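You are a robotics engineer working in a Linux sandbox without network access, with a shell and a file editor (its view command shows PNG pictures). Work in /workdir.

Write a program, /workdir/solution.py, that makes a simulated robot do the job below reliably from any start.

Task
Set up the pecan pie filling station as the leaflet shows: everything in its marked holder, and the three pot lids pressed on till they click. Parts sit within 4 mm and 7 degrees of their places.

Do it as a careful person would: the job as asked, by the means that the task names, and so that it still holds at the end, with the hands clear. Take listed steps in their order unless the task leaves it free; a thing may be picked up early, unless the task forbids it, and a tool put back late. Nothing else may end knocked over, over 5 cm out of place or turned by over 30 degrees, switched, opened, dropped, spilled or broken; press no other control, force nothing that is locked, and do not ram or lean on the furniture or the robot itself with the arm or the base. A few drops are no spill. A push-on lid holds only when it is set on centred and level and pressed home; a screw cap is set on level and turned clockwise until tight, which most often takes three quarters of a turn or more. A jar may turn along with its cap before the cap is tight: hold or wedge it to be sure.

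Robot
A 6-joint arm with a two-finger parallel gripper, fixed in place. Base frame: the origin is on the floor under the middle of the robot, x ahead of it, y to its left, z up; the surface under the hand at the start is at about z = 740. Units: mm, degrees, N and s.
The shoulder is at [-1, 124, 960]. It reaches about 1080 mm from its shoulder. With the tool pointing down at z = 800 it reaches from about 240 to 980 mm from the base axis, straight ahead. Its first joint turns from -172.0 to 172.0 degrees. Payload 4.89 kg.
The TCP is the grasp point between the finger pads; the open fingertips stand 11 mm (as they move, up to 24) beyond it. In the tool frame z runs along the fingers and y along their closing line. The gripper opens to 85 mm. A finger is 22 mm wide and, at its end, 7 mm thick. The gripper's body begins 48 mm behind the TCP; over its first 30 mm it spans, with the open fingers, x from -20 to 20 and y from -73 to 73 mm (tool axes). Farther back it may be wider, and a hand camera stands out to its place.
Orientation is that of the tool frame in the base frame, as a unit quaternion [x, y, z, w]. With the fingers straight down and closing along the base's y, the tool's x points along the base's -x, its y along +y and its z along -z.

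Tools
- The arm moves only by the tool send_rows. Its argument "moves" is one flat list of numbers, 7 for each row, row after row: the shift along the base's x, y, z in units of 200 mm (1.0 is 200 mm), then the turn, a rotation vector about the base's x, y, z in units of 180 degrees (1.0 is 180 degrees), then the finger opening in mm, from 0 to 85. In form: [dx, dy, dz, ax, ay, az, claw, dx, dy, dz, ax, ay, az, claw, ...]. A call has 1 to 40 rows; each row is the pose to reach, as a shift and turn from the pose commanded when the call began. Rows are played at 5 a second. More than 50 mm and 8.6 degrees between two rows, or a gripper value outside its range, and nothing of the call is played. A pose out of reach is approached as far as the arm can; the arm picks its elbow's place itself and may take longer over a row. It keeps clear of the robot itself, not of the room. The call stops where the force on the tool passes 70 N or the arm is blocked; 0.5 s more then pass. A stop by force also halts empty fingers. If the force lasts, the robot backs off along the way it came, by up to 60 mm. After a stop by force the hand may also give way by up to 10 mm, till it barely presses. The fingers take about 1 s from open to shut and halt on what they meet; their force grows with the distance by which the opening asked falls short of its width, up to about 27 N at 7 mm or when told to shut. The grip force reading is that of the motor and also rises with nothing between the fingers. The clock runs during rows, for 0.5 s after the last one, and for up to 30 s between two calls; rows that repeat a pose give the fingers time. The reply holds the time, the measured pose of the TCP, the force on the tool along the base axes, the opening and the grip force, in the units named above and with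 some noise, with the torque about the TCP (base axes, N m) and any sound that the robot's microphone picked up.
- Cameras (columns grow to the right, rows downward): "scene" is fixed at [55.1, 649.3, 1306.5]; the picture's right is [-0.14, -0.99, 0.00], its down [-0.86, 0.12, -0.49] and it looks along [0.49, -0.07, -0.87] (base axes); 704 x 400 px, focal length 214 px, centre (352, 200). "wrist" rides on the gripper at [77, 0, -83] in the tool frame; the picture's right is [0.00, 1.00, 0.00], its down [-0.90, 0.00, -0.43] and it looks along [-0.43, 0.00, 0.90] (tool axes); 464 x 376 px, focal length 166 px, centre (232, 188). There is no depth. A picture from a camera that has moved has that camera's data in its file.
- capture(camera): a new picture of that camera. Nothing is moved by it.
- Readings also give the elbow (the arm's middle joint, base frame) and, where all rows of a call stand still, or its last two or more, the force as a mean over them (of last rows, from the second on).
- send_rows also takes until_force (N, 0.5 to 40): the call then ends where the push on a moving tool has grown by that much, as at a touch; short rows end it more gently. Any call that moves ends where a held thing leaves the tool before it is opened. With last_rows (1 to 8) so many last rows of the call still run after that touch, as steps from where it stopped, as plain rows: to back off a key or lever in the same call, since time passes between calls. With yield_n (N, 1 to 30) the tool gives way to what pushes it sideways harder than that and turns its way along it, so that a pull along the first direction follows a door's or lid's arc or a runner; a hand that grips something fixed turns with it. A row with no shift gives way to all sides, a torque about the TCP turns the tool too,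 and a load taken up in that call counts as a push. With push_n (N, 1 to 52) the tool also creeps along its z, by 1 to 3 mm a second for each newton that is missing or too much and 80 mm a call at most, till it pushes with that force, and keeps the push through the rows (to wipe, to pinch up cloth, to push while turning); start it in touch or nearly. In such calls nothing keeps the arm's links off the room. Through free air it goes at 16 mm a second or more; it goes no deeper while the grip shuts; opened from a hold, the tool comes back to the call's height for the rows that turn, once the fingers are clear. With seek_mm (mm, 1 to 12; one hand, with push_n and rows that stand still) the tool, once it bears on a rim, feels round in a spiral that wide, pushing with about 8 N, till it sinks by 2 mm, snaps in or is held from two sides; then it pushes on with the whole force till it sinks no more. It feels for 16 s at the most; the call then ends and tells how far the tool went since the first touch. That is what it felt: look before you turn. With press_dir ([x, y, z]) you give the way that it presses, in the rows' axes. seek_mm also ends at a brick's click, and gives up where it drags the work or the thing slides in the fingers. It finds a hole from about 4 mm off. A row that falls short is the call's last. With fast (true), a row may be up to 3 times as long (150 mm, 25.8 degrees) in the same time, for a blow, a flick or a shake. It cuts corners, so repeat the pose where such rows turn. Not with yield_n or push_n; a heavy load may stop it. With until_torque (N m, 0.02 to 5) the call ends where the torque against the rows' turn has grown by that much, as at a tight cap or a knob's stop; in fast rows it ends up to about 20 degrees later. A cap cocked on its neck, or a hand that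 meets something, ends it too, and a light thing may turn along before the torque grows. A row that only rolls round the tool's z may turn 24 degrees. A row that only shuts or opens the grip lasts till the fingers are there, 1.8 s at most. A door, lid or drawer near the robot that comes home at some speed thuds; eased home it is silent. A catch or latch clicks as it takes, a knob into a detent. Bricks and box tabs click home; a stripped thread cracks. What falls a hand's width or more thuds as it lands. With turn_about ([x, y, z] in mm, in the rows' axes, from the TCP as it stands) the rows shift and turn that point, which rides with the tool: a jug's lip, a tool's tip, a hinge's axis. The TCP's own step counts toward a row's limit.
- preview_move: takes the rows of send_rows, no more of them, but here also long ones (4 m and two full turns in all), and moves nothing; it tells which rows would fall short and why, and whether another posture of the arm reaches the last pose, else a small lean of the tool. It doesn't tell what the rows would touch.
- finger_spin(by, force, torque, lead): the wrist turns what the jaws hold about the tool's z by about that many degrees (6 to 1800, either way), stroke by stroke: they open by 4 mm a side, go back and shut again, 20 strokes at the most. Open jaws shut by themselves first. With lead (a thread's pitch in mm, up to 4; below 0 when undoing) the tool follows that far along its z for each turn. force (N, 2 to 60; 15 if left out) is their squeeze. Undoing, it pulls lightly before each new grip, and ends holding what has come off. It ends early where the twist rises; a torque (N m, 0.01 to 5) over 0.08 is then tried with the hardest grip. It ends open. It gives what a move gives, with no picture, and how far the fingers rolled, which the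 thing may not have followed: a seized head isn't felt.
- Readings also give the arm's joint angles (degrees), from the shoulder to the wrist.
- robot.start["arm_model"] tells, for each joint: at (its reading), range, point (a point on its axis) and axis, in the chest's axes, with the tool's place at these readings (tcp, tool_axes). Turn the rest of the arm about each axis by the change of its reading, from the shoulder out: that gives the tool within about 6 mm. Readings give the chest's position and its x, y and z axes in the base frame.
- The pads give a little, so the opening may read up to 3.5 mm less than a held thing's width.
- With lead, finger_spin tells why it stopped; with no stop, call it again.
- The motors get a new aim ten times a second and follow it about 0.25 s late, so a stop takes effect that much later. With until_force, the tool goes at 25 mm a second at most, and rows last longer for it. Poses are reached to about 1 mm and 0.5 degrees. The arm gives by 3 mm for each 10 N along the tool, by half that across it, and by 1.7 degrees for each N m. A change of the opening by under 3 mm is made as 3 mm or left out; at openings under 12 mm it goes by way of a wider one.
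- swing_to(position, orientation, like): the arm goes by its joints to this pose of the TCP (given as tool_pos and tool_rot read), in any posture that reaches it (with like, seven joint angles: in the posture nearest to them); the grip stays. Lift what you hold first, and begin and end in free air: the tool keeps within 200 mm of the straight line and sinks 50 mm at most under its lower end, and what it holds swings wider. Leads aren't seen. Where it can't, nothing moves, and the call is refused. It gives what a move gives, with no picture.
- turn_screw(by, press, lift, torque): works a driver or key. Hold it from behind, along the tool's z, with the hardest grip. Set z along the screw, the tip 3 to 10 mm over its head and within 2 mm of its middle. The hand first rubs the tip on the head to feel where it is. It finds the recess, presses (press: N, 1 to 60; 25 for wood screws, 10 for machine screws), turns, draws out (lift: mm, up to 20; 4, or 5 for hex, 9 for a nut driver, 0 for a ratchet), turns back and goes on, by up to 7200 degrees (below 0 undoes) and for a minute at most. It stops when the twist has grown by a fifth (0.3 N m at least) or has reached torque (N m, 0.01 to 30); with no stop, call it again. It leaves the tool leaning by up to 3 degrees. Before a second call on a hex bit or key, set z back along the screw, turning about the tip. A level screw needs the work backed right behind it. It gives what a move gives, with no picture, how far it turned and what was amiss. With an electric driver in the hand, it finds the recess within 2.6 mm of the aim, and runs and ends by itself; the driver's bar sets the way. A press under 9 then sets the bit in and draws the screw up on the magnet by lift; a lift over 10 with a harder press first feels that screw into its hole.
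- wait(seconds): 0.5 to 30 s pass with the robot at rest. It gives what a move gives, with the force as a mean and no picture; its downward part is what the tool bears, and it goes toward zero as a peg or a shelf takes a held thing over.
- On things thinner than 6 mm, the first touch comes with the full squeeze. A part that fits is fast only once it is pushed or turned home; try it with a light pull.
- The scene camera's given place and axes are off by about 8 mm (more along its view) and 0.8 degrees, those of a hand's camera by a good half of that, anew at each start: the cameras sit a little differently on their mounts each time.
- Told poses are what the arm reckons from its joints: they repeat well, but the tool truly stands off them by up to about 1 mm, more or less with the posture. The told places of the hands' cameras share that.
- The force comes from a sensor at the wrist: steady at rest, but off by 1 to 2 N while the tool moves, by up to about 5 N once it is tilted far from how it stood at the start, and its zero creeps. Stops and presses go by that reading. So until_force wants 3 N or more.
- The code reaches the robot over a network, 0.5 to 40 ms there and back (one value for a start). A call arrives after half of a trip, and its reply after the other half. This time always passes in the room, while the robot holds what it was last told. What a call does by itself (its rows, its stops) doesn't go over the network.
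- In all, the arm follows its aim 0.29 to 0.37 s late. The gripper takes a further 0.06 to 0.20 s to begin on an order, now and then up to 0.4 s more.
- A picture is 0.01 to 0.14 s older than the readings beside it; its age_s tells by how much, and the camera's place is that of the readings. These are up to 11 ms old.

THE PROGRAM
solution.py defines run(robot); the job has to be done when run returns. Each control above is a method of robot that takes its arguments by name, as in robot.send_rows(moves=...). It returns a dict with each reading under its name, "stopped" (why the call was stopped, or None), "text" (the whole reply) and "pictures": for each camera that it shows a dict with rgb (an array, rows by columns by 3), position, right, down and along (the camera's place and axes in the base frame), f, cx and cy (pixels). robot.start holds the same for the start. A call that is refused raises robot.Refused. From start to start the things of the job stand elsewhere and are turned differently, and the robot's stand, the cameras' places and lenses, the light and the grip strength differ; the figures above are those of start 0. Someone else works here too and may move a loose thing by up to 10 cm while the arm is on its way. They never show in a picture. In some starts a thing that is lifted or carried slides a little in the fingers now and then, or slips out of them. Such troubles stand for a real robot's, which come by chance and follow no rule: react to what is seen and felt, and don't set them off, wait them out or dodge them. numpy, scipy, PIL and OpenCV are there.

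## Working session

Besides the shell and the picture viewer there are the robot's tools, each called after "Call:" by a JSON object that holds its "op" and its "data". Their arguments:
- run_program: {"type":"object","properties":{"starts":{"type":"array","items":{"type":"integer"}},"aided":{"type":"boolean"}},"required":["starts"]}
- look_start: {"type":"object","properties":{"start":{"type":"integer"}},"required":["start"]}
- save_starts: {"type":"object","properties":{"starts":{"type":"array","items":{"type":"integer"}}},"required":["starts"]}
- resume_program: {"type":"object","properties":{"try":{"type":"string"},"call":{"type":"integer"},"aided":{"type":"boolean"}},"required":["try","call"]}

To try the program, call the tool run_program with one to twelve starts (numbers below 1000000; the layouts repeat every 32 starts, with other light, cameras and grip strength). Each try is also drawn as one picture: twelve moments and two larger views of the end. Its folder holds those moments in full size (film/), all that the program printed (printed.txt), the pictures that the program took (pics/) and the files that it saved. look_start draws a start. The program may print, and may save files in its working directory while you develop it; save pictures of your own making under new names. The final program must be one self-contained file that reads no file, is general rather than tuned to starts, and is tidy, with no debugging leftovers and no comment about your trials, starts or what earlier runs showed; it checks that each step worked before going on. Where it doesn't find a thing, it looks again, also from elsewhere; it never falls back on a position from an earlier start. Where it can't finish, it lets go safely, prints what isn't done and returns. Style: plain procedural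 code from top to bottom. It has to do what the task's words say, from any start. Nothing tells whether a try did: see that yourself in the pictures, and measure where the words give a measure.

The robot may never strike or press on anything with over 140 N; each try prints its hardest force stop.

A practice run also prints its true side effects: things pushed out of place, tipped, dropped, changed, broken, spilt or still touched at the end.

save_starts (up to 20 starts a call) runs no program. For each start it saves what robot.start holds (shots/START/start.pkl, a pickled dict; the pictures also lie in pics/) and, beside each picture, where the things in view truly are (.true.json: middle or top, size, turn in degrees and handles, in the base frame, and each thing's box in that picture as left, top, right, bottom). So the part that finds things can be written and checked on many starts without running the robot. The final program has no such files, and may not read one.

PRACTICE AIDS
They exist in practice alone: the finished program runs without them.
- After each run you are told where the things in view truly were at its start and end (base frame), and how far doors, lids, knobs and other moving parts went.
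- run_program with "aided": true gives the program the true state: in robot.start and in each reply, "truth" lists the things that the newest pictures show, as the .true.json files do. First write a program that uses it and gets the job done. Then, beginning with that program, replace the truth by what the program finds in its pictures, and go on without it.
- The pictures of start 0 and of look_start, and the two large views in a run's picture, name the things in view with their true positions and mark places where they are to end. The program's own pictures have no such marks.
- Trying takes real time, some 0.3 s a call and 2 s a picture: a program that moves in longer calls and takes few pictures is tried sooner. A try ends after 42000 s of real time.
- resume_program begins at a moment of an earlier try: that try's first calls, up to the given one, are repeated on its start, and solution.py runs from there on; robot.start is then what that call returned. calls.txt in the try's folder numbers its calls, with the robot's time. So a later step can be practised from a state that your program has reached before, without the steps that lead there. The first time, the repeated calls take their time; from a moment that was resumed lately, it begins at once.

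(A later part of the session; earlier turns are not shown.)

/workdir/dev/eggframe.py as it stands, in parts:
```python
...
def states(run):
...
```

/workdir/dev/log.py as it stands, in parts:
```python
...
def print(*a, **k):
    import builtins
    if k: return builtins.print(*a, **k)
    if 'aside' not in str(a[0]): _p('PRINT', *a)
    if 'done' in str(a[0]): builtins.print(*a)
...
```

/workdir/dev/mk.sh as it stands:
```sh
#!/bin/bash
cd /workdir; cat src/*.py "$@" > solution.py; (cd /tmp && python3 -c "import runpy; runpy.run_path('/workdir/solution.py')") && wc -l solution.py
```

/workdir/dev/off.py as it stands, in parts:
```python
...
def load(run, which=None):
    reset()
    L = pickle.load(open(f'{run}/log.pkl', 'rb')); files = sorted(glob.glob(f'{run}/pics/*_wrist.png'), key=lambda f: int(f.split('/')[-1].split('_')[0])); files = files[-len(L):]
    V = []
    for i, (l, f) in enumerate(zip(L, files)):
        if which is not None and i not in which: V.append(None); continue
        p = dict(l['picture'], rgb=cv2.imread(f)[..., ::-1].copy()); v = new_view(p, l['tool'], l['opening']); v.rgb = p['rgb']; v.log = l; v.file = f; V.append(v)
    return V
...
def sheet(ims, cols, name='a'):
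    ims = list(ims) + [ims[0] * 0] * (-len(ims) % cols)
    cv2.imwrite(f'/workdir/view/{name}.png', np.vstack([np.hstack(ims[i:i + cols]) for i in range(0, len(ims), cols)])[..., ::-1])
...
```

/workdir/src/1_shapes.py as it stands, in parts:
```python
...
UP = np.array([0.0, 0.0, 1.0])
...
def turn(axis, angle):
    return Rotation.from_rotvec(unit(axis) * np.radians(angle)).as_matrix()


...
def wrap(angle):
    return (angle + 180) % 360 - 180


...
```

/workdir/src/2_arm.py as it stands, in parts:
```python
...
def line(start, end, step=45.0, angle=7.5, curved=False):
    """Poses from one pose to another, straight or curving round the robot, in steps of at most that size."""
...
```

```bash
cd /workdir && cat src/5_handle.py
```

```text
# ---------------------------------------------------------------- keeping track of the things

COUNTS = {'leaflet': 1, 'bowl': 1, 'lid': 3, 'chocolate': 1, 'pecans': 1, 'sugar': 1, 'syrup': 1, 'bourbon': 1,
          'whisk': 1, 'flat': 1, 'egg': 3}


def outward(point):
    return bearing(point - AXIS)


def copy_of(thing):
    return new_thing(thing.kind, thing.pos, thing.rot)


def lacking(kind):
    return COUNTS[kind] - sum(thing.kind == kind for thing in state.things)


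def find_tray():
    """Looks over the table from high up, in one direction after another, till the tray is seen."""
    for direction, away in ((25, 600), (60, 600), (-15, 600), (40, 750), (0, 750), (100, 600), (-55, 600)):
        middle = np.r_[AXIS[:2], TABLE] + away * heading(direction)
        view = look(middle, 500, direction, 77, TABLE + 340)
        state.table = find_table([view])
        found = search('tray', [view], middle, 650) if state.table is not None else []
        if found:
            state.tray = found[0]
            state.things.append(state.tray)
            return view
    raise Trouble('the tray was not found')


def round_tray(x, y):
    """A point of the table, x to the right of the tray's middle and y behind it, and the bearing of y."""
    back = state.tray.rot[:, 1] * np.sign(state.tray.rot[:, 1] @ (state.tray.pos - AXIS))
    return np.r_[state.tray.pos[:2], TABLE] + x * np.cross(back, UP) + y * back, bearing(back)


def look_round_tray(stations, reach, lowest):
    views = []
    for x, y, swerve, slope in stations:
        target, yaw = round_tray(x, y)
        views.append(look(target, reach, yaw + swerve, slope, lowest))
    return views


def calibrate(views):
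    """Fits the tray and the camera's mount together."""
    share = fit(state.tray, views, [5, 5, 0.2, 0, 0, 2], (6, 4, 3, 2, 1.5, 1.5), mount=(6, 1))[0]
    if share < 0.5:
        raise Trouble('the pictures of the tray do not agree')


def take_stock():
    """Finds the tray, calibrates the camera on it and finds everything else; what is on the tray goes with it."""
    kept, state.things, former = [thing for thing in state.things if thing.place], [], state.tray
    move(line(state.aim, lifted(state.aim, max(state.aim[0][2], TABLE + 360))))
    views = [find_tray()]
    views += look_round_tray([(450, 100, 0, 65), (400, -120, -60, 77), (170, -100, 50, 77), (-170, -100, -50, 77),
                              (-420, -150, 60, 77), (-400, 50, 0, 65)], 430, TABLE + 310)
    calibrate(views)
    state.table = find_table(views)
    for thing in kept:
        spin = state.tray.rot @ former.rot.T
        thing.pos, thing.rot = state.tray.pos + spin @ (thing.pos - former.pos), spin @ thing.rot
    state.things += kept
    for kind in filter(lacking, COUNTS):
        state.things += search(kind, views, state.tray.pos, 800, lacking(kind))
    lowest = TABLE + (310 if lacking('leaflet') else 190)
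    views += look_round_tray([(-40, -20, 80, 65), (0, -20, 0, 45), (40, -20, -80, 65), (0, -40, 0, 88)], 300, lowest)
    calibrate(views)
    for thing in others(state.tray, *kept):
        settle(thing, views, (2, 1.5))
    if any(lacking(kind) for kind in COUNTS):
        search_table()
    return True


def search_table():
    """Looks over the whole table again, from closer by, for whatever is not known."""
    for swerve in (-40, 40):
        views = look_round_tray([(x, y, swerve * np.sign(y), 70) for x, y in
                                 ((-500, -180), (-450, 120), (-200, -180), (0, 40), (250, -180), (300, 150),
                                  (550, 100), (520, -180))], 330, TABLE + (310 if lacking('leaflet') else 210))
        for kind in COUNTS:
            if lacking(kind):
                state.things += search(kind, views, state.tray.pos, 850, lacking(kind), kind not in FIXTURES)
        if not any(lacking(kind) for kind in COUNTS if kind != 'flat'):
            return


def find_again(thing):
    """Forgets where a thing was and looks for it round there, then on the whole table."""
    state.things = others(thing)
    around = np.r_[middle_of(thing)[:2], TABLE]
    shift(UP * np.clip(TABLE + 210 - state.aim[0][2], 0, 80))
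    views = [look(around, 310, outward(around) + swerve, slope, TABLE + 200)
             for swerve, slope in ((0, 55), (60, 70), (-60, 70))]
    for one in others(state.tray):
        if not one.place and not in_place(one, views):
            state.things = others(one)
            state.things += search(one.kind, views, one.pos, 200, 1, one.kind not in FIXTURES)
    state.things += search(thing.kind, views, around, 260, 1, True)
    if any(lacking(kind) for kind in COUNTS if kind not in FIXTURES):
        search_table()


def in_place(thing, views):
    """False if the views have a thing's place well in sight and do not show it there."""
    trial = copy_of(thing)
    share, length, _ = fit(trial, views, [1.5, 1.5, 0.5, 0, 0, 0], (2, 1.5), itself=thing)
    return length < 40 or share > 0.3


def line_up(view, thing):
    """Shifts a view till it agrees with the tray or an egg's cup, which takes out the arm's error in that posture."""
    mark = copy_of(state.tray)
    if thing.kind == 'egg':
        mark = new_thing('cup', seat_of(thing.place).pos - mark.rot @ MODELS['cup'][0].at, mark.rot)
    known = mark.pos
    fit(mark, [view], [1, 1, 1, 0, 0, 0], (5, 3, 2, 1.5), itself=state.tray)
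    view.pos = view.pos + known - mark.pos


def rough_in_holder(thing, views):
    """Fits a thing in its holder roughly; an egg may lean there any way."""
    trials, seat = [copy_of(thing)], seat_of(thing.place)
    if thing.kind == 'egg':
        for angle, tilt in product(range(0, 360, 60), (7, 20)):
            rot = turn(heading(angle + 90), tilt)
            trials.append(new_thing('egg', seat.pos + 1.8 * heading(angle) + EGG_BALL * (UP - rot[:, 2]), rot))
    best_fit(thing, trials, views, [4, 4, 3, 8, 8, 8], (7, 4, 2.5))


def look_closely(thing):
    """Fits a thing in full from low views on several sides. Returns whether they show it."""
    middle, reach = middle_of(thing), 135 if thing.kind == 'egg' else 115 + 1.3 * MODELS[thing.kind][0].span
    sides = [(outward(middle) - 45, 45), (outward(middle) + 45, 35)]
    if tilt_of(thing) > 45:
        across = outward(middle) + (bearing(thing.rot[:, 2]) - outward(middle) + 180) % 180 - 90
        sides = [(across + 50 * np.sign(wrap(outward(middle) - across)), 65), (across, 35)]
    elif thing.kind == 'egg':
        sides, reach = [(outward(middle) + swerve, 25) for swerve in (-55, 0, 55)], 68 if thing.place else reach
    views = []
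    for yaw, slope in sides:
        try:
            views.append(look(middle, reach, yaw, slope, subject=thing, taken=views))
        except Trouble:
            if len(views) < 2:
                raise
    if thing.place:
        rough_in_holder(thing, views)
        for view in views:
            line_up(view, thing)
    else:
        settle(thing, views, (6, 4, 2.5, 1.5))
    share = fit(thing, views, [4, 4, 3, 8, 8, 8], (5, 3, 2, 1.5, 1.5))[0]
    thing.measured = share > (0.65 if thing.kind == 'egg' else 0.35)
    return thing.measured


# ---------------------------------------------------------------- choosing how to grip

def grip(height, width, depth, pitch=0, side=0.0, spin=0, cost=0.0):
    """A pose of the tool in a thing's axes, with the point at this height so deep between the fingertips."""
    rot = pointing_down(0, pitch) @ turn(UP, spin)
    return Record(pos=UP * height - rot @ [side, 0, fingertip(width) - depth], rot=rot, width=width, cost=cost)


def leaning(height, width, depth, pitches):
    return [grip(height, width, depth, pitch, cost=abs(pitch) / 3) for pitch in pitches]


GRIPS = {
    'bowl': [Record(pos=np.array([0, 81.5, 76]), rot=turn([1, 0, 0], -13) @ pointing_down(yaw), width=4.3, cost=0)
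             for yaw in (0, 180)],
    'egg': [grip(25, 42.5, 8.5)] + [grip(25, 42.5, 7, pitch, 4.5 * np.sign(pitch), cost=2 + abs(pitch - 42) / 30)
                                    for pitch in (20, 35, 43, 50, 58, -35, -45, -55, -63)],
    'syrup': leaning(126, 23.6, 17, (0, 15, -15, 30)) + leaning(68, 48, 13, (45, -45, 55, -55)),
    'bourbon': leaning(103, 23, 17, (0, 15, -15, 30)) + leaning(52, 33.5, 9, (45, -45, 55, -55)),
    'lid': [grip(8, 58.3, 6)] + [grip(9.5, 58.3, 4.5, pitch, cost=8) for pitch in (14, -14)],
    'whisk': [grip(height, 21, 9, pitch, cost=abs(pitch - 58) / 5 + abs(height - 75) / 10)
              for height in (62, 75) for pitch in (56, 62, 68)]}
GRIPS.update({kind: leaning(58, 53.6, 12, (0, 15, -15, 30, 45, -45, 55, -55)) for kind in ('sugar', 'pecans', 'chocolate')})

# Grips across or along a lying egg, good only for taking it out of a tight spot.
FREEING = [grip(25 + 3 * abs(np.sin(np.radians(spin))), np.hypot(42.5 * np.cos(np.radians(spin)), 57 * np.sin(np.radians(spin))),
                7, pitch, spin=spin, cost=4 * abs(np.sin(np.radians(spin))))
           for pitch in (60, 80, 100, 120) for spin in range(-180, 180, 30)]


def tool_poses(pos, rot, held):
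    """The tool's poses for one grip, all round a thing's axis."""
    base = axes(rot[:, 2], -UP if between(rot[:, 2], UP) > 20 else heading(0))
    poses = [(pos + r @ held.pos, r @ held.rot) for r in (base @ turn(UP, roll) for roll in range(0, 360, 15))]
    return [pose for pose in poses if between(pose[1][:, 2], -UP) < 70]


def roominess(poses, opening, things):
    """A score for each pose by the room at it and on the ways in and out; very low where there is none."""
    loose = [thing for thing in things if thing is not state.tray]
    gaps = np.full((2, len(poses)), 12.0)
    for back, up in ((0, 0), (20, 0), (45, 0), (75, 0), (0, 25), (0, 60)):
        able = np.flatnonzero(gaps.min(0) > -1)
        moved = [(poses[i][0] - back * poses[i][1][:, 2] + up * UP, poses[i][1]) for i in able]
        for row, group in zip(gaps, (loose, [state.tray])):
            row[able] = np.minimum(row[able], clearance(moved, opening, group, limit=12))
    scores = np.where(gaps.min(0) > -1, 6 * np.sqrt(np.maximum(gaps[0], 0)) + 2 * np.clip(gaps[1], -1, 4), -999)
    for i in np.flatnonzero(scores > -999):
        pos, rot = poses[i]
        failed = sum(np.linalg.norm(pos - p) < 90 and np.trace(rot.T @ r) > 2.9 for p, r in state.shunned)
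        scores[i] -= posture(pos, rot).strain + 12 * min(failed, 3)
    return scores


def best_setting(thing, seat, held, coming):
    """The score and the pose of the best way to set a thing on a seat, turning little from the pose it comes from."""
    poses = tool_poses(seat.pos, seat.rot, held)
    scores = roominess(poses, release_opening(held), others(thing, seat.on))
    scores -= [between(rot[:, 0], coming[:, 0]) / 60 + between(rot[:, 2], -UP) / 30 for _, rot in poses]
    return (scores.max(), poses[scores.argmax()]) if poses else (-999, None)


def release_opening(held):
    return held.width + (9 if held.width > 10 else 24)


def plan(thing, seat, grips):
    """The best grip that can both take a thing and set it on the seat, with the pose and opening to take it."""
    best = None
    for held in grips:
        poses = tool_poses(thing.pos, thing.rot, held)
        options = []
        for gap, cost in ((15, 0), (8, 5)) if held.width > 10 else ((32, 0),):
            scores = roominess(poses, held.width + gap, others(thing)) - cost
            options += [(score - between(pose[1][:, 0], state.aim[1][:, 0]) / 60 - abs(pose[1][2, 1]) * 12, pose, gap)
                        for score, pose in zip(scores, poses) if score > -99]
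        if options:
            score, pose, gap = max(options, key=lambda option: option[0])
            if best is None or score - held.cost + 29 > best.score:
                score += best_setting(thing, seat, held, pose[1])[0] - held.cost
                if score > -99 and (best is None or score > best.score):
                    best = Record(score=score, grip=held, pose=pose, opening=held.width + gap)
    return best


def spare_seats(thing, tilt):
    """Yields free places on the table near a thing, where it can be set down at this tilt for a while."""
    lines, around = np.arange(-450.0, 451, 30), thing.pos
    spots = np.stack(np.meshgrid(around[0] + lines, around[1] + lines, [TABLE]), -1).reshape(-1, 3)
    room = np.minimum(distance(spots + 10 * UP, others(thing), 150), inside_table(spots)) - MODELS[thing.kind][0].span
    away = np.hypot(*(spots - AXIS)[:, :2].T)
    scores = np.minimum(room, 70) - np.hypot(*(spots - around)[:, :2].T) / 10
    scores[(room < 25) | (away < 380) | (away > 880)] = -999
    while scores.max() > -999:
        spot = spots[scores.argmax()]
        scores[np.hypot(*(spots - spot)[:, :2].T) < 70] = -999
        for swerve in (180, 120, 240) if tilt else (0,):
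            trial = new_thing(thing.kind, spot, turn(UP, outward(spot) + swerve) @ turn([0, 1, 0], tilt))
            trial.pos += np.r_[(spot - middle_of(trial))[:2], TABLE - skin(trial)[:, 2].min()]
            if min(distance(skin(trial), others(thing), 30).min(), inside_table(skin(trial)).min()) > 20:
                yield Record(pos=trial.pos, rot=trial.rot, rim=0.0, on=None, place=None)


def seat_of(place):
    """Where a thing belongs: in a holder of the tray or, for a lid, on the pot in it."""
    if place in HOLDERS:
        holder = HOLDERS[place]
        return Record(pos=state.tray.pos + state.tray.rot @ holder.at, rot=np.eye(3), rim=holder.profile[:, 1].max(),
                      on=None, place=place)
    below = placed(place.split()[0])
    if below is None:
        raise Trouble('its pot is not in place')
    return Record(pos=below.pos + 76 * below.rot[:, 2], rot=np.eye(3), rim=8.0, on=below, place=place)


def placed(place):
    return next((thing for thing in state.things if thing.place == place), None)


# ---------------------------------------------------------------- taking a thing and setting it down

def creep(by, force):
    """Moves slowly till the tool is pushed back. Returns whether it was."""
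    stopped = play(line(state.aim, (state.aim[0] + by, state.aim[1]), step=3), until_force=force)
    if stopped and 'as was asked' not in stopped:
        raise Trouble('the arm was stopped: ' + stopped)
    return bool(stopped)


def ease_to(pos, rot):
    move(line(state.aim, (pos, rot), step=15, angle=5))


def still_there(thing, view):
    """Whether a view from just above shows a thing where it is thought to be; takes over a small shift."""
    tries = []
    for start in [0 * UP] + [away * heading(angle) for away in (7, 15) for angle in range(0, 360, 45)]:
        trial = new_thing(thing.kind, thing.pos + start, thing.rot)
        tries.append((fit(trial, [view], [2, 2, 0, 0, 0, 0], (6, 4, 2.5, 1.5), itself=thing)[0], trial.pos))
        if tries[0][0] > 0.65:
            break
    share, pos = max(tries, key=lambda one: one[0])
    if share < 0.4 or np.linalg.norm(pos - thing.pos) > 5:
        return False
    thing.pos = pos
    return True


def pick_up(thing, way):
    """Grips a thing as planned. Returns False if it was not there."""
    pos, rot = way.pose
    tips = pos + (fingertip(way.opening) * rot[:, 2] + 11 * np.outer([-1, 1], rot[:, 0]))
    top = skin(thing)[:, 2].max() if thing.kind != 'whisk' else pos[2]
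    back = np.clip((top + 12 - tips[:, 2].min()) / -rot[2, 2], 30, 75)
    travel((pos - back * rot[:, 2], rot))
    set_fingers(way.opening)
    before = thing.pos
    if not still_there(thing, take_view()):
        return False
    pos = pos + thing.pos - before
    ease_to(pos - back * rot[:, 2], rot)
    if creep(back * rot[:, 2], 6):
        state.shunned.append(way.pose)
        shift(-np.linalg.norm(state.aim[0] - pos + back * rot[:, 2]) * rot[:, 2])
        return False
    set_fingers(way.grip.width - 5 if thing.kind == 'egg' else 0)
    if abs(state.reply['opening'] - way.grip.width) > (2.2 if thing.kind == 'bowl' else 3.3):
        state.shunned.append(way.pose)
        set_fingers(way.opening)
        shift(-back * rot[:, 2])
        return False
    pos, rot = state.tool
    between_fingers = (thing.pos - pos) @ rot
    if thing.kind != 'bowl':
        between_fingers[1] = -(way.grip.pos @ way.grip.rot)[1]
    state.held, state.in_hand, state.width = thing, (between_fingers, rot.T @ thing.rot), state.reply['opening']
    thing.place, thing.measured = None, False
    shift(UP * 25, 9)
    return True


def held_grip():
    """The grip as it truly is."""
    pos, rot = state.in_hand
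    return Record(pos=-pos @ rot, rot=rot.T, width=state.width)


def look_in_hand(view):
    """Fits the held thing, which may have slid between the pads."""
    thing, (pos, rot) = state.held, state.tool
    freedom = {'bowl': [2, 1, 2, 5, 3, 1], 'egg': [2, 0, 2, 0.5, 0.5, 0.5]}.get(thing.kind, [2, 0, 2, 0.3, 2, 0.3])
    tries = []
    for slide in (0, 5, 10, 16):
        trial = new_thing(thing.kind, thing.pos - slide * UP, thing.rot)
        share = fit(trial, [view], freedom, (8, 5, 3, 2.5, 2), rot, pos + 12 * rot[:, 2], itself=thing)[0]
        tries.append((share - 0.15 * bool(tries), trial))
        if tries[0][0] > 0.7:
            break
    share, trial = max(tries, key=lambda one: one[0])
    if share > 0.3:
        thing.pos, thing.rot = trial.pos, trial.rot
        state.in_hand = (thing.pos - pos) @ rot, rot.T @ thing.rot
    return share


def seen_seat(seat, view):
    """The seat's middle as this view has it, which takes out the arm's own error in this posture."""
    if not seat.place:
        return seat.pos
    tray = copy_of(state.tray)
    share, length, _ = fit(tray, [view], [0.15, 0.15, 0.08, 0, 0, 0], (4, 2.5, 1.5), itself=state.tray)
    if length > 200 and share < 0.3:
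        state.lost = state.tray
        raise Trouble('the tray is not where it was')
    return seat.pos + tray.pos - state.tray.pos


def centre_foot(foot, pos, rot):
    """The joints go in steps, so an egg is set down again at slightly other angles till its foot is on the spot."""
    for count in range(8):
        if np.hypot(*(state.held.pos - foot)[:2]) < 0.3 + 0.03 * count:
            return
        nudge = turn(heading(100 * count) + UP, 0.6)
        ease_to(foot + nudge @ (pos - foot) + 3 * UP, nudge @ rot)
        creep(-9 * UP, 3.5)


def set_down(seat):
    """Carries the held thing over its seat, lines it up by a picture and lowers it till it stands."""
    thing = state.held
    for attempt in range(4):
        if attempt == 0 or between(thing.rot[:, 2], seat.rot[:, 2]) > 8:
            score, pose = best_setting(thing, seat, held_grip(), state.aim[1])
            if score < -99:
                raise Trouble('there is no room for the hand at its place')
            travel((pose[0] + UP * (seat.rim + 14), pose[1]))
        view = take_view()
        look_in_hand(view)
        if between(thing.rot[:, 2], seat.rot[:, 2]) > 8:
            continue
        foot, axis = seen_seat(seat, view), seat.rot[:, 2]
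        standing_egg = thing.kind == 'egg' and seat.place
        if standing_egg:
            # An egg cannot balance: it is set down leaning a little, and comes to rest against the cup's wall.
            side = unit(state.tool[1][:, 1] * [1, 1, 0]) * (-1) ** state.attempt
            foot, axis = foot + 0.2 * side, turn(np.cross(UP, side), 2.5) @ UP
        righting = swing(thing.rot[:, 2], axis)
        pos, rot = foot + righting @ (state.tool[0] - thing.pos), righting @ state.tool[1]
        ease_to(pos + UP * (seat.rim + 5), rot)
        touched = creep(-UP * (seat.rim + 21), 3.5 if thing.kind == 'egg' else 5)
        above = state.tool[0][2] - pos[2]
        if touched and above < max(3.0, min(seat.rim - 3, 6)):
            if standing_egg:
                centre_foot(foot + UP * above, pos + UP * above, rot)
            return
        shift(UP * (seat.rim + 14 - above), 9)
    raise Trouble('it does not go into its place')


def let_go():
    """Opens the fingers and draws them back off the thing."""
    thing, held = state.held, held_grip()
    state.held = None
    set_fingers(release_opening(held))
    ways = [-60 * state.aim[1][:, 2], 60 * UP]
    gaps = [clearance(line(state.aim, (state.aim[0] + way, state.aim[1]), step=10), state.opening, others(thing)).min()
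            for way in ways]
    shift(ways[int(gaps[0] < min(0, gaps[1]))], 12)


def press_lid(lid):
    """Presses on a lid with the fingertips, harder and harder, till it snaps on."""
    poses = [(lid.pos + UP * (17 + fingertip(24)), pointing_down(yaw)) for yaw in range(0, 360, 15)]
    scores = roominess(poses, 24, others(lid)) - [between(rot[:, 0], state.aim[1][:, 0]) / 20 for _, rot in poses]
    pos, rot = poses[scores.argmax()]
    travel((pos + 20 * UP, rot))
    set_fingers(24)
    ease_to(pos, rot)
    unloaded = state.reply['wrist_force'][2]
    while not state.clicks and state.reply['wrist_force'][2] - unloaded < 52 and pos[2] - state.aim[0][2] < 36:
        shift(-3 * UP, 0.8)
    play(line(state.aim, (pos, rot), step=6))
    shift(15 * UP)
    return state.clicks > 0
```

```bash
cd /workdir && cat src/6_run.py dev/log.py dev/off.py dev/res.py dev/t.py dev/ed.py dev/exp_egg.py dev/expa.py dev/eggframe.py
```

```text
# ---------------------------------------------------------------- the job

STEPS = [('bowl', 'bowl'), ('egg', 'egg 3'), ('egg', 'egg 2'), ('egg', 'egg 1'), ('syrup', 'syrup'),
         ('bourbon', 'bourbon'), ('sugar', 'sugar'), ('pecans', 'pecans'), ('chocolate', 'chocolate'),
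         ('lid', 'sugar lid'), ('lid', 'pecans lid'), ('lid', 'chocolate lid'), ('whisk', 'whisk')]


def sits_well(thing, slack):
    """Measures a thing in its place from several sides."""
    seat = seat_of(thing.place)
    if not look_closely(thing):
        state.lost = thing
        return False
    off, tilt = middle_of(thing) - seat.pos - UP * MODELS[thing.kind][0].middle[2], tilt_of(thing)
    print(f'{thing.place}: {np.hypot(*off[:2]):.1f} mm aside, {off[2]:.1f} mm high, {tilt:.1f} degrees')
    if thing.kind == 'egg':
        # In time an egg rolls round its cup, and leans the more the farther its foot is from the middle.
        aside = np.hypot(*(thing.pos - seat.pos)[:2])
        return np.linalg.norm(off) < 3.6 and tilt < 5.6 + 0.9 * slack and aside < 0.55 + 1.5 * slack ** 2
    return np.linalg.norm(off) < 3.6 and tilt < 4


def choose(kind, place):
    """The thing for a place: the one that is there already, or else the one that lies freest."""
    for searched in (False, True):
        things = [thing for thing in state.things if thing.kind == kind and thing.place in (place, None)]
        there = [thing for thing in things if np.linalg.norm(thing.pos - seat_of(place).pos) < 40]
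        if things:
            return max(there or things, key=lambda thing: distance(skin(thing), others(thing), 40).min())
        if not searched:
            search_table()
    raise Trouble('it was not found')


def resting_tilt(thing):
    return max(SEARCH[thing.kind][2]) if thing.kind in ('egg', 'whisk') or tilt_of(thing) > 45 else 0


def plan_by_way_of_table(thing, place):
    """A free spot from which a thing can be taken to its place, and how to get it there."""
    for seat in islice(spare_seats(thing, resting_tilt(thing)), 12):
        state.things = others(thing)
        onward = plan(new_thing(thing.kind, seat.pos, seat.rot), seat_of(place), GRIPS[thing.kind])
        state.things.append(thing)
        way = onward and plan(thing, seat, FREEING if thing.kind == 'egg' else GRIPS[thing.kind])
        if way:
            return seat, way
    raise Trouble('there is no way to grip it')


def try_step(kind, place):
    """One attempt to put a thing in its place. Returns whether it sits there as it should."""
    thing, seat = choose(kind, place), seat_of(place)
    slack = np.clip((state.attempt - 3) / 10, 0, 1)
    if thing.place and not thing.measured and kind != 'lid':
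        return sits_well(thing, slack)
    if not thing.place and (kind in ('egg', 'whisk') or tilt_of(thing) > 3) and not look_closely(thing):
        state.lost = thing
        return False
    way = plan(thing, seat, GRIPS[kind])
    if way is None:
        seat, way = plan_by_way_of_table(thing, place)
    if not pick_up(thing, way):
        state.lost = thing
        return False
    state.clicks = 0
    set_down(seat)
    let_go()
    thing.place = seat.place
    if not thing.place or (kind == 'lid' and not press_lid(thing)):
        return False
    return sits_well(thing, slack)


def put_aside():
    """Sets the held thing on a free spot of the table; an egg may be left to roll over there."""
    thing = state.held
    for tilt in (98, 60, 25) if thing.kind == 'egg' else (0, resting_tilt(thing)) if thing.kind != 'whisk' else (86,):
        for seat in islice(spare_seats(thing, tilt), 9):
            if best_setting(thing, seat, held_grip(), state.aim[1])[0] > -99:
                set_down(seat)
                let_go()
                state.lost = state.lost or thing
                return
    raise Trouble('there is no free spot for what the hand holds')


def recover():
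    """After a mishap: sets down what is still held, and looks for what was lost."""
    if state.held:
        put_aside()
    thing, state.lost = state.lost, None
    if thing and thing is state.tray:
        take_stock()
    elif thing:
        find_again(thing)


def persist(name, attempts, action, *arguments):
    """Repeats an action till it works. Returns whether it did."""
    state.shunned = []
    for state.attempt in range(attempts):
        try:
            recover()
            if action(*arguments):
                return True
        except (Trouble, state.robot.Refused) as trouble:
            print(f'{name}: {trouble}')
    return False


def finish():
    """Lowers what is still held till it rests, lets go of it and takes the hand up and away."""
    if state.held:
        creep(UP * (TABLE - 5 - skin(state.held)[:, 2].min()), 5)
        let_go()
    travel(lifted(state.aim, max(state.aim[0][2], TABLE + 280)))


def run(robot):
    state.robot, state.hands, state.things, state.held, state.lost = robot, {}, [], None, None
    state.mount, state.wood, state.opening, state.clicks = np.zeros(6), np.array([5.1, 0.2, -0.33]), 85, 0
    state.tray = None
    note(robot.start)
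    state.aim = state.tool
    done = set()
    if persist('looking round', 3, take_stock):
        for kind, place in STEPS:
            if (kind != 'lid' or place.split()[0] in done) and persist(place, 16 if kind == 'egg' else 8, try_step, kind, place):
                done.add(place)
        for kind, place in STEPS:
            if kind == 'egg' and place in done and not persist(place, 1, sits_well, placed(place), 1.0):
                if not persist(place, 16, try_step, kind, place):
                    done.remove(place)
    try:
        finish()
    except (Trouble, robot.Refused) as trouble:
        print(f'taking the hand away: {trouble}')
    undone = [place for _, place in STEPS if place not in done]
    print('not done: ' + ', '.join(undone) if undone else 'done')

# ---- development only
import pickle as _pk, sys as _sys, time as _time
_LOG = []; _T = open('trace.txt', 'w')
np.set_printoptions(suppress=True, precision=1, linewidth=220)
def _p(*a): print(f"{state.reply['time']:6.1f} c{state.calls}", *a, file=_T, flush=True)
state.calls = 0
def print(*a, **k):
    import builtins
    if k: return builtins.print(*a, **k)
    if 'aside' not in str(a[0]): _p('PRINT', *a)
    if 'done' in str(a[0]): builtins.print(*a)
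_NAMES = dict(tray='tray', leaflet='leaflet', flat='egg flat', bowl='bowl', egg='brown egg', syrup='syrup', bourbon='bourbon', sugar='sugar', pecans='pecan pot', chocolate='chocolate', lid='lid', whisk='whisk')
def _true(t):
    c = [x for x in getattr(state, 'truth', None) or [] if _NAMES[t.kind] in x['name']]
    if not c: return ''
    m = t.pos + 113.5 * t.rot[:, 2] if t.kind == 'whisk' else middle_of(t)
    x = min(c, key=lambda x: np.linalg.norm(m - x['centre'])); return f"[true-me {x['centre'] - m} tilt {x['tilt']}]"
def take_view():
    q = state.robot.capture(camera='wrist'); p = q['pictures']['wrist']; state.calls += 1
    _LOG.append(dict(picture={k: v for k, v in p.items() if k != 'rgb'}, tool=state.tool, opening=state.reply['opening'], truth=q.get('truth'),
        tag=_sys._getframe(1).f_code.co_name + '<' + _sys._getframe(2).f_code.co_name, time=state.reply['time'], mount=np.array(state.mount), table=getattr(state, 'table', None), call=state.calls,
        things=[(t.kind, t.pos.copy(), t.rot.copy(), t.place, t is state.held) for t in state.things]))
    _pk.dump(_LOG, open('log.pkl', 'wb')); state.truth = q.get('truth')
    return new_view(p, state.tool, state.reply['opening'])
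def _wrap(name, fmt):
    f = globals()[name]
    def g(*a, **k):
        t0 = _time.process_time(); r = f(*a, **k); m = fmt(r, *a, **k)
        if m is not None: _p(f'v{len(_LOG)-1}', name, m, f'({_time.process_time()-t0:.0f}s)' if _time.process_time() - t0 > 3 else '')
        return r
    globals()[name] = g
_note = note
def note(reply):
    _note(reply); state.calls += reply is not state.robot.start
    h = [l for l in reply['text'].split('\n') if l.startswith('heard')]
    if h or (reply['stopped'] and 'as was asked' not in reply['stopped']): _p('!!', reply['stopped'], h, state.tool[0], reply['wrist_force'], reply['opening'])
_fit = fit
def fit(thing, *a, **k):
    r = _fit(thing, *a, **k); state.last_fit = np.round(r, 2).tolist(); return r
_wrap('search', lambda r, kind, *a, **k: f"{kind} {[(round(t.merit, 2).item(), middle_of(t).round().tolist(), round(tilt_of(t))) for t in r]}" if len(_LOG) > 7 or len(r) < COUNTS.get(kind, 1) or min(t.merit for t in r) < .25 else None)
_wrap('calibrate', lambda r, v: f'{state.mount} {state.last_fit} z {state.tray.pos[2]:.1f}')
_wrap('look_closely', lambda r, t, *a: f'{t.kind} {state.last_fit} {middle_of(t)} tilt {tilt_of(t):.1f} az {bearing(t.rot[:, 2]):.0f} {_true(t)}')
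_wrap('still_there', lambda r, t, v: f'{t.kind} {r} {state.last_fit} {_true(t)}')
_wrap('pick_up', lambda r, t, w: f"{t.kind} {r} score {w.score:.0f} beta {between(w.grip.rot[:, 2], -UP) * np.sign(-w.grip.rot[2, 0]):.0f} tilt {between(w.pose[1][:, 2], -UP):.0f} open {w.opening:.0f} width {state.reply['opening']} grip {state.reply['grip_force']}")
_lih = look_in_hand
def look_in_hand(view):
    a = state.in_hand; r = _lih(view); b = state.in_hand
    _p(f'v{len(_LOG)-1} in hand {r:.2f} foot {b[0] - a[0]} turn {Rotation.from_matrix(b[1] @ a[1].T).as_rotvec(degrees=True)} width {state.reply["opening"]} tilt {tilt_of(state.held):.1f} {_true(state.held)}'); return r
_wrap('seen_seat', lambda r, s, v: f'{r - s.pos} {state.last_fit}')
_wrap('creep', lambda r, by, f: f"{r} foot z {state.held.pos[2]:.1f} xy {state.held.pos[:2]} F {state.reply['wrist_force']}" if state.held else f"touched F {state.reply['wrist_force']}" if r else None)
_wrap('centre_foot', lambda r, p, a, b: f'err {(state.held.pos - p)[:2]}')
_wrap('press_lid', lambda r, l: f'{r}')
_wrap('sits_well', lambda r, t, m: f'{t.place} {r} ' + (f'off {(middle_of(t) - seat_of(t.place).pos - UP * MODELS[t.kind][0].middle[2])} foot {np.hypot(*(t.pos - seat_of(t.place).pos)[:2]):.2f}' if t.place else ''))
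_wrap('find_again', lambda r, t: f'{t.kind}')
_wrap('try_step', lambda r, k, p: f'{p} {r} -----------------')
"""offline helpers"""
import glob, pickle, sys, os, json, time
os.environ['OMP_NUM_THREADS'] = '1'
exec(''.join(open(f).read() for f in sorted(glob.glob('/workdir/src/*.py'))))
np.set_printoptions(suppress=True, linewidth=200, precision=2)
NAMES = dict(tray='tray', leaflet='leaflet', flat='egg flat', bowl='bowl', egg='brown egg', syrup='syrup', bourbon='bourbon', sugar='sugar', pecans='pecan pot', chocolate='chocolate', lid='lid', whisk='whisk')
def reset():
    state.clicks = 0; state.attempt = 0; state.lost = None; state.shunned = []; state.robot = Record(preview_move=lambda moves: dict(text=''))
    state.hands, state.things, state.held, state.opening, state.mount, state.wood = {}, [], None, 85, np.zeros(6), np.array([5.1, .2, -.33])
def load(run, which=None):
    reset()
    L = pickle.load(open(f'{run}/log.pkl', 'rb')); files = sorted(glob.glob(f'{run}/pics/*_wrist.png'), key=lambda f: int(f.split('/')[-1].split('_')[0])); files = files[-len(L):]
    V = []
    for i, (l, f) in enumerate(zip(L, files)):
        if which is not None and i not in which: V.append(None); continue
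        p = dict(l['picture'], rgb=cv2.imread(f)[..., ::-1].copy()); v = new_view(p, l['tool'], l['opening']); v.rgb = p['rgb']; v.log = l; v.file = f; V.append(v)
    return V
def truth0(run):
    s = int(run.rstrip('/').split('start')[1]) % 32
    T = json.load(open(f'/workdir/shots/{s}/pics/000_scene.true.json'))['things'] + json.load(open(f'/workdir/shots/{s}/pics/000_wrist.true.json'))['things']
    for l in pickle.load(open(f'{run}/log.pkl', 'rb'))[:7]: T += l['truth'] or []
    out = []
    for t in T:
        if not any(t['name'] == o['name'] and np.linalg.norm(np.subtract(t['centre'], o['centre'])) < 25 for o in out): out.append(t)
    return out
def restore(v):
    state.things = [new_thing(k, p, r) for k, p, r, *_ in v.log['things']]; state.mount = v.log['mount']; state.tool = v.tool; state.held = None
    for t, l in zip(state.things, v.log['things']):
        t.place = l[3]
        if l[4]: state.held = t
def draw(v, things, s=2, crop=None):
    im = cv2.resize(v.rgb, None, fx=s, fy=s, interpolation=cv2.INTER_CUBIC)
    for t in things:
        for u in project(v, outline(t, v)[0]): cv2.circle(im, tuple(np.round((u + .5) * s - .5).astype(int)), 1, (0, 255, 255), -1)
    if crop is not None:
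        c = (project(v, middle_of(things[0])) + .5) * s; im = cv2.warpAffine(im, np.array([[1, 0, round(crop / 2 - c[0])], [0, 1, round(crop / 2 - c[1])]], float), (crop, crop))
    return im
def sheet(ims, cols, name='a'):
    ims = list(ims) + [ims[0] * 0] * (-len(ims) % cols)
    cv2.imwrite(f'/workdir/view/{name}.png', np.vstack([np.hstack(ims[i:i + cols]) for i in range(0, len(ims), cols)])[..., ::-1])
def load_old(run):
    reset(); V = []
    for tag, r in pickle.load(open(run + '/log.pkl', 'rb')):
        p = r['pictures'].get('wrist')
        if p is None: continue
        v = new_view(p, (np.array(r['tool_pos']), Rotation.from_quat(r['tool_rot']).as_matrix()), r['opening']); v.rgb = p['rgb']; v.tag = tag; v.truth = r['truth']; V.append(v)
    state.mount = np.load('/workdir/dev/tray2.npy')[:6]
    return V
def nearest(V, t, n):
    s = [(np.linalg.norm(camera(v)[0] - middle_of(t)), i) for i, v in enumerate(V) if (np.abs(project(v, middle_of(t)) - [232, 130]) < [190, 100]).all()]
    return [V[i] for _, i in sorted(s)[:n]]
def resume(run, i):
    V = load(run, [i]); v = V[i]; restore(v); state.tray = state.things[0]; state.table = v.log['table']; state.aim = v.tool; state.opening = v.opening; state.reply = dict(opening=v.opening)
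    if state.held: t = state.held; state.width = v.opening; state.in_hand = (t.pos - v.tool[0]) @ v.tool[1], v.tool[1].T @ t.rot
    return v
def show(pose):
    a = posture(*pose); return f"{pose[0].round()} tilt {between(pose[1][:,2],-UP):.0f} toward {wrap(bearing(pose[1][:,2])-outward(pose[0])):.0f} yaw {wrap(yaw_of(pose[1])-outward(pose[0])):.0f} roll {a and round(a.roll)}"
"""res.py run view_index step_index [extra.py] -> solution.py that resumes with the state as logged at that view"""
import sys, pickle, base64, glob
run, i, step = sys.argv[1], int(sys.argv[2]), int(sys.argv[3])
L = pickle.load(open(run + '/log.pkl', 'rb')); l = L[i]; nxt = L[min(i + 1, len(L) - 1)]
things = nxt['things'] if not any(t[4] for t in nxt['things']) and not any(t[4] for t in l['things']) else l['things']
blob = base64.b64encode(pickle.dumps(dict(things=[(k, p.tolist(), r.tolist(), pl, h) for k, p, r, pl, h in things], mount=l['mount'].tolist(), table=l['table'].tolist(), opening=l['opening']))).decode()
src = ''.join(open(f).read() for f in sorted(glob.glob('/workdir/src/*.py'))) + open('/workdir/dev/log.py').read()
src += f'''
import base64 as _b
_S = _pk.loads(_b.b64decode("{blob}"))
STEPS = STEPS[{step}:]
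def take_stock():
    state.mount, state.table = np.array(_S['mount']), np.array(_S['table'])
    state.opening = _S['opening']
    for k, p, r, pl, h in _S['things']:
        t = new_thing(k, p, r); t.place = pl; state.things.append(t)
        if k == 'tray': state.tray = t
        if h:
            state.held, state.width, state.opening = t, _S['opening'], (37.5 if k == 'egg' else 0)
            state.in_hand = (t.pos - state.tool[0]) @ state.tool[1], state.tool[1].T @ t.rot
    return True
'''
for f in sys.argv[4:]: src += open(f).read()
open('/workdir/solution.py', 'w').write(src); print('resume call', [int(r.split()[0]) for r in open(run + '/calls.txt') if 'capture' in r][i] - 1, l['time'])
"""short digest of traces: t.py runs..."""
import sys,re
for r in sys.argv[1:]:
    L=open(r+'/trace.txt').read().split('\n'); print('=====',r, L[-2][:12])
    for i,l in enumerate(L):
        if ('!!' in l and "None ['heard: snap']" not in l) or 'PRINT' in l or ' search ' in l or 'find_again' in l or ('False' in l and 'try_step' not in l and 'sits_well egg' not in l) or 'touched' in l: print(l[:200])
        elif ' in hand ' in l:
            n=[float(x) for x in re.findall(r'-?\d+\.\d*',l.split('in hand')[1].split('width')[0])]
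            if n[0]<.5 or max(map(abs,n[1:4]))>5 or max(map(abs,n[4:7]))>3: print(l[:200])
    e=[]
    for i,l in enumerate(L):
        m=re.search(r'sits_well egg (\d) (\w+)',l)
        if m:
            q=re.search(r'tilt ([\d.]+) az.*?(?:tilt (\d+)\])?\s*(\(.*)?$',L[i-1])
            if q: e.append(f"{m[1]}:{q[1]}({q[2]}){'' if m[2]=='False' else '*'}")
    print('eggs',' '.join(e))
def sub(f, a, b, n=1):
    f='/workdir/'+f; s=open(f).read(); assert s.count(a)>=1, (f,a); assert n!=1 or s.count(a)==1, (f,a,s.count(a)); open(f,'w').write(s.replace(a,b))
def fun(f, name, new):
    """replace a whole top-level function"""
    import re
    f='/workdir/'+f; s=open(f).read(); m=re.search(r'^def '+name+r'\(.*?(?=^\S|\Z)(?<!^)|^def '+name+r'\(.*?\n(?=\n\n\S)|^def '+name+r'\(.*\Z', s, re.S|re.M) if 0 else None
    i=s.index('\ndef '+name+'(')+1; m=re.search(r'\n\n+(?=\S)', s[i:]); j=i+m.start() if m else len(s.rstrip('\n'))
    open(f,'w').write(s[:i]+new.strip('\n')+s[j:])

def run(robot):
    state.robot, state.hands, state.things, state.held, state.lost = robot, {}, [], None, None
    state.mount, state.wood, state.opening, state.clicks = np.zeros(6), np.array([5.1, 0.2, -0.33]), 85, 0
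    state.tray = None; note(robot.start); state.aim = state.tool
    persist('looking round', 3, take_stock)
    place = 'egg 2'
    for _ in range(4):
        if placed(place) is None: persist(place, 1, try_step, 'egg', place)
    thing, seat = placed(place), seat_of(place)
    R = []; yaw0 = None
    def cup_shift(view):
        mark = new_thing('cup', seat.pos - state.tray.rot @ MODELS['cup'][0].at, state.tray.rot); k = mark.pos
        q = fit(mark, [view], [1, 1, 0.01, 0, 0, 0], (3, 2, 1.5), itself=state.tray); return mark.pos - k, q
    def tray_shift(view):
        t = copy_of(state.tray); q = fit(t, [view], [.5, .5, .3, 0, 0, 0], (4, 2.5, 1.5), itself=state.tray); return t.pos - state.tray.pos, q
    for n in range(32):
        variant = n % 4; sgn = (-1) ** (n // 4)
        rec = dict(n=n, variant=variant, sgn=sgn, seat=seat.pos, pre=(thing.pos.copy(), thing.rot.copy()))
        thing.pos[2] = seat.pos[2] + EGG_BALL * (1 - thing.rot[2, 2])
        held = GRIPS['egg'][0]
        poses = tool_poses(thing.pos, thing.rot, held); sc = roominess(poses, 57.5, others(thing))
        if yaw0 is None: yaw0 = yaw_of(poses[sc.argmax()][1])
        want = yaw0 + 90 * (n >= 16)
        pos, rot = poses[np.argmax([-abs(wrap(yaw_of(r) - want)) - 500 * (s < -99) for (p, r), s in zip(poses, sc)])]
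        back = 53
        travel((pos - back * rot[:, 2], rot)); set_fingers(57.5)
        v = take_view(); t = copy_of(thing); fit(t, [v], [2, 2, 0, 0, 0, 0], (4, 2.5, 1.5), itself=thing)
        rec.update(a_egg=t.pos - thing.pos, a_cup=cup_shift(v), a_tray=tray_shift(v))
        ease_to(pos, rot); rec['at'] = state.tool
        set_fingers(37.5); pos, rot = state.tool; rec['grip'] = state.tool; rec['gripF'] = state.reply['wrist_force']; rec['w'] = state.reply['opening']
        bf = (thing.pos - pos) @ rot; rec['dy'] = bf[1]; bf[1] = 0
        state.held, state.in_hand, state.width = thing, (bf, rot.T @ thing.rot), state.reply['opening']; thing.place = None
        shift(UP * 6, 3)
        side = unit(state.tool[1][:, 1] * [1, 1, 0]) * sgn
        lean = [2.5, 2.5, 4.5, 0.01][variant]
        axis = turn(np.cross(UP, side), lean) @ UP
        foot = seat.pos + 0.2 * side * (variant < 3)
        righting = swing(thing.rot[:, 2], axis)
        pos, rot = foot + righting @ (state.tool[0] - thing.pos), righting @ state.tool[1]
        ease_to(pos + UP * 5, rot)
        v = take_view(); t = copy_of(thing); fit(t, [v], [2, 0, 2, .5, .5, .5], (5, 3, 2.5, 2), state.tool[1], state.tool[0] + 12 * state.tool[1][:, 2], itself=thing)
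        rec.update(h_egg=t.pos - thing.pos, h_cup=cup_shift(v), h_tray=tray_shift(v), tries=[])
        if variant == 0:
            creep(-UP * 15, 3.5); above = state.tool[0][2] - pos[2]
            centre_foot(foot + UP * above, pos + UP * above, rot)
        else:
            for k in range(12):
                nudge = turn(heading(100 * k) + UP, 0.5 * (k > 0))
                move([(foot + nudge @ (pos - foot) + 0.9 * UP, nudge @ rot)])
                e = thing.pos - foot; rec['tries'].append(e)
                if np.hypot(*e[:2]) < 0.2 + 0.03 * k and e[2] > 0.4: break
        rec.update(rel=(thing.pos.copy(), thing.rot.copy()), tool=state.tool, relF=state.reply['wrist_force'])
        let_go(); thing.place = place
        ok = look_closely(thing)
        rec.update(post=(thing.pos.copy(), thing.rot.copy()), truth=_true(thing), ok=ok)
        R.append(rec); _pk.dump(R, open('exp.pkl', 'wb'))
exec(open('/workdir/dev/off.py').read())
import re
np.set_printoptions(formatter=dict(float=lambda v:f'{v:5.1f}'))
def rows(runs):
    out=[]
    for run in runs:
        for r in pickle.load(open(run+'/exp.pkl','rb')):
            R=r['tool'][1]; y=unit(R[:,1]*[1,1,0]); x=np.cross(y,-UP); F=np.array([x[:2],y[:2]]); s=r['seat']
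            m=re.search(r'tilt (\d+)',r['truth'])
            out.append(Record(run=run[-2:],n=r['n'],v=r['variant'],sgn=r['sgn'],yaw=yaw_of(R),F=F,f=F@(r['post'][0]-s)[:2],th=F@r['post'][1][:2,2]*57.3,f0=F@(r['rel'][0]-s)[:2],z0=(r['rel'][0]-s)[2],th0=F@r['rel'][1][:2,2]*57.3,
              pf=F@(r['pre'][0]-s)[:2],pth=F@r['pre'][1][:2,2]*57.3,dy=r['dy'],w=r['w'],true=int(m[1]) if m else -1,k=len(r['tries']),
              aegg=F@r['a_egg'][:2],acup=F@r['a_cup'][0][:2],atray=F@r['a_tray'][0][:2],hegg=F@r['h_egg'][:2],hz=r['h_egg'][2],hcup=F@r['h_cup'][0][:2],htray=F@r['h_tray'][0][:2],r=r))
    return out
if __name__=='__main__':
    D=rows(sys.argv[1:])
    for v in range(max(d.v for d in D)+1):
        E=[d for d in D if d.v==v]; f=np.array([d.f for d in E]); t=np.array([d.true for d in E])
        print(v,len(E),'mean f',f.mean(0),'mad',(1.48*np.median(abs(f-np.median(f,0)),0)).round(2).tolist(),'|f|<.55: %.2f'%(np.hypot(*f.T)<.55).mean(),'tilts',np.bincount(t[t>=0]).tolist(),'k',np.mean([d.k for d in E]))
    for d in D:
        if d.run in ('66','56'): print(d.run,d.n,d.v,f'{d.yaw:4.0f} pth',d.pth,'f0',d.f0,f'z{d.z0:4.1f}','th0',d.th0,'-> f',d.f,'th',d.th,d.true,'| aegg',d.aegg,'acup',d.acup,'hegg',d.hegg,'hcup',d.hcup,'htray',d.htray)
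exec(open('/workdir/dev/off.py').read())
def states(run):
    L=pickle.load(open(run+'/log.pkl','rb')); out=[]; reset()
    for i,l in enumerate(L[:-1]):
        if l['tag']!='look<look_closely' or l['opening']>30: continue
        n=L[i+1]
        for k,(a,b) in enumerate(zip(l['things'],n['things'])):
            if a[0]=='egg' and a[3] and b[3]==a[3] and not np.allclose(a[2],b[2]) and not b[4]:
                _,p,r,place,_=b; tr=n['things'][0]; s=tr[1]+tr[2]@HOLDERS[place].at
                c=[x for x in l['truth'] or [] if 'brown egg' in x['name'] and np.hypot(*(x['centre']-p)[:2])<15]
                if c: out.append(Record(run=run,place=place,f=(p-s)[:2],th=r[:2,2]*57.3,c=(p+20.5*r[:,2]-s)[:2],z=(p+20.5*r[:,2]-s)[2],yaw=c[0]['yaw'],true=c[0]['tilt'],t=l['time']))
    return out
if __name__=='__main__':
    D=[o for r in sys.argv[1:] for o in states(r)]; print(len(D)); pickle.dump(D,open('/tmp/states.pkl','wb'))
    from scipy.optimize import least_squares
    rot=lambda d,v: turn(UP,-d.yaw)[:2,:2]@v
    th=np.array([rot(d,d.th) for d in D]); t=np.array([d.true for d in D]); f=np.array([rot(d,d.f) for d in D]); c=np.array([rot(d,d.c) for d in D])
    r=least_squares(lambda p: np.hypot(*(p[2]*th+p[:2]).T)-t,[0,0,1]); print('egg frame',r.x,r.fun.std())
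    tb=np.array([d.th for d in D]); r=least_squares(lambda p: np.hypot(*(p[2]*tb+p[:2]).T)-t,[0,0,1]); print('base frame',r.x,r.fun.std())
    ims=[]
    for P,sc,rings in ((th,22,(5,7,10)),(c,100,(1,2)),(tb,22,(5,7,10))):
        im=np.full((600,600,3),255,np.uint8)
        for q in rings: cv2.circle(im,(300,300),int(q*sc),(200,200,200),1)
        cv2.line(im,(0,300),(600,300),(200,200,200)); cv2.line(im,(300,0),(300,600),(200,200,200))
        for p,d in zip(P,D): cv2.circle(im,(int(300+sc*p[0]),int(300-sc*p[1])),3,(200,0,0) if '025' in d.run else (0,0,200),-1)
        ims.append(im)
    sheet(ims,3)
```

```bash
cd /workdir && dev/mk.sh dev/log.py && ls /tmp/states.pkl; cat > dev/eg2.py <<'E'
exec(open('/workdir/dev/off.py').read())
D=pickle.load(open('/tmp/states.pkl','rb')); print(len(D))
rot=lambda d,v: turn(UP,-d.yaw)[:2,:2]@v
th=np.array([rot(d,d.th) for d in D]); t=np.array([d.true for d in D]); f=np.array([rot(d,d.f) for d in D]); c=np.array([rot(d,d.c) for d in D])
im=np.full((1100,1100,3),255,np.uint8); sc=45
for q in (3,5,7,10): cv2.circle(im,(550,550),int(q*sc),(200,200,200),1)
cv2.line(im,(0,550),(1100,550),(200,200,200)); cv2.line(im,(550,0),(550,1100),(200,200,200))
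P=lambda p:(int(550+sc*p[0]),int(550-sc*p[1]))
for a,b,d in zip(th,c,D):
    cv2.line(im,P(a),P(a+.35*b),(0,150,0),1,cv2.LINE_AA); cv2.circle(im,P(a),3,(200,0,0) if np.hypot(*b)>1.5 else (0,0,255),-1)
sheet([im],1)
from scipy.optimize import least_squares
def res(p): 
    v=th-p; return wrap(np.degrees(np.arctan2(v[:,1],v[:,0])-np.arctan2(c[:,1],c[:,0])))
r=least_squares(res,[0,0],loss='soft_l1',f_scale=10); print(r.x,np.percentile(abs(r.fun),[50,80,95]),np.percentile(abs(res(np.zeros(2))),[50,80,95]))
print(np.percentile(np.hypot(*c.T),[1,5,25,50,75,95]))
E
python3 dev/eg2.py
```

```text
1504 solution.py
/tmp/states.pkl
352
[0.2  0.29] [10.76 20.52 32.11] [10.61 20.47 35.12]
[1.08 1.44 1.66 1.79 1.93 2.07]
```

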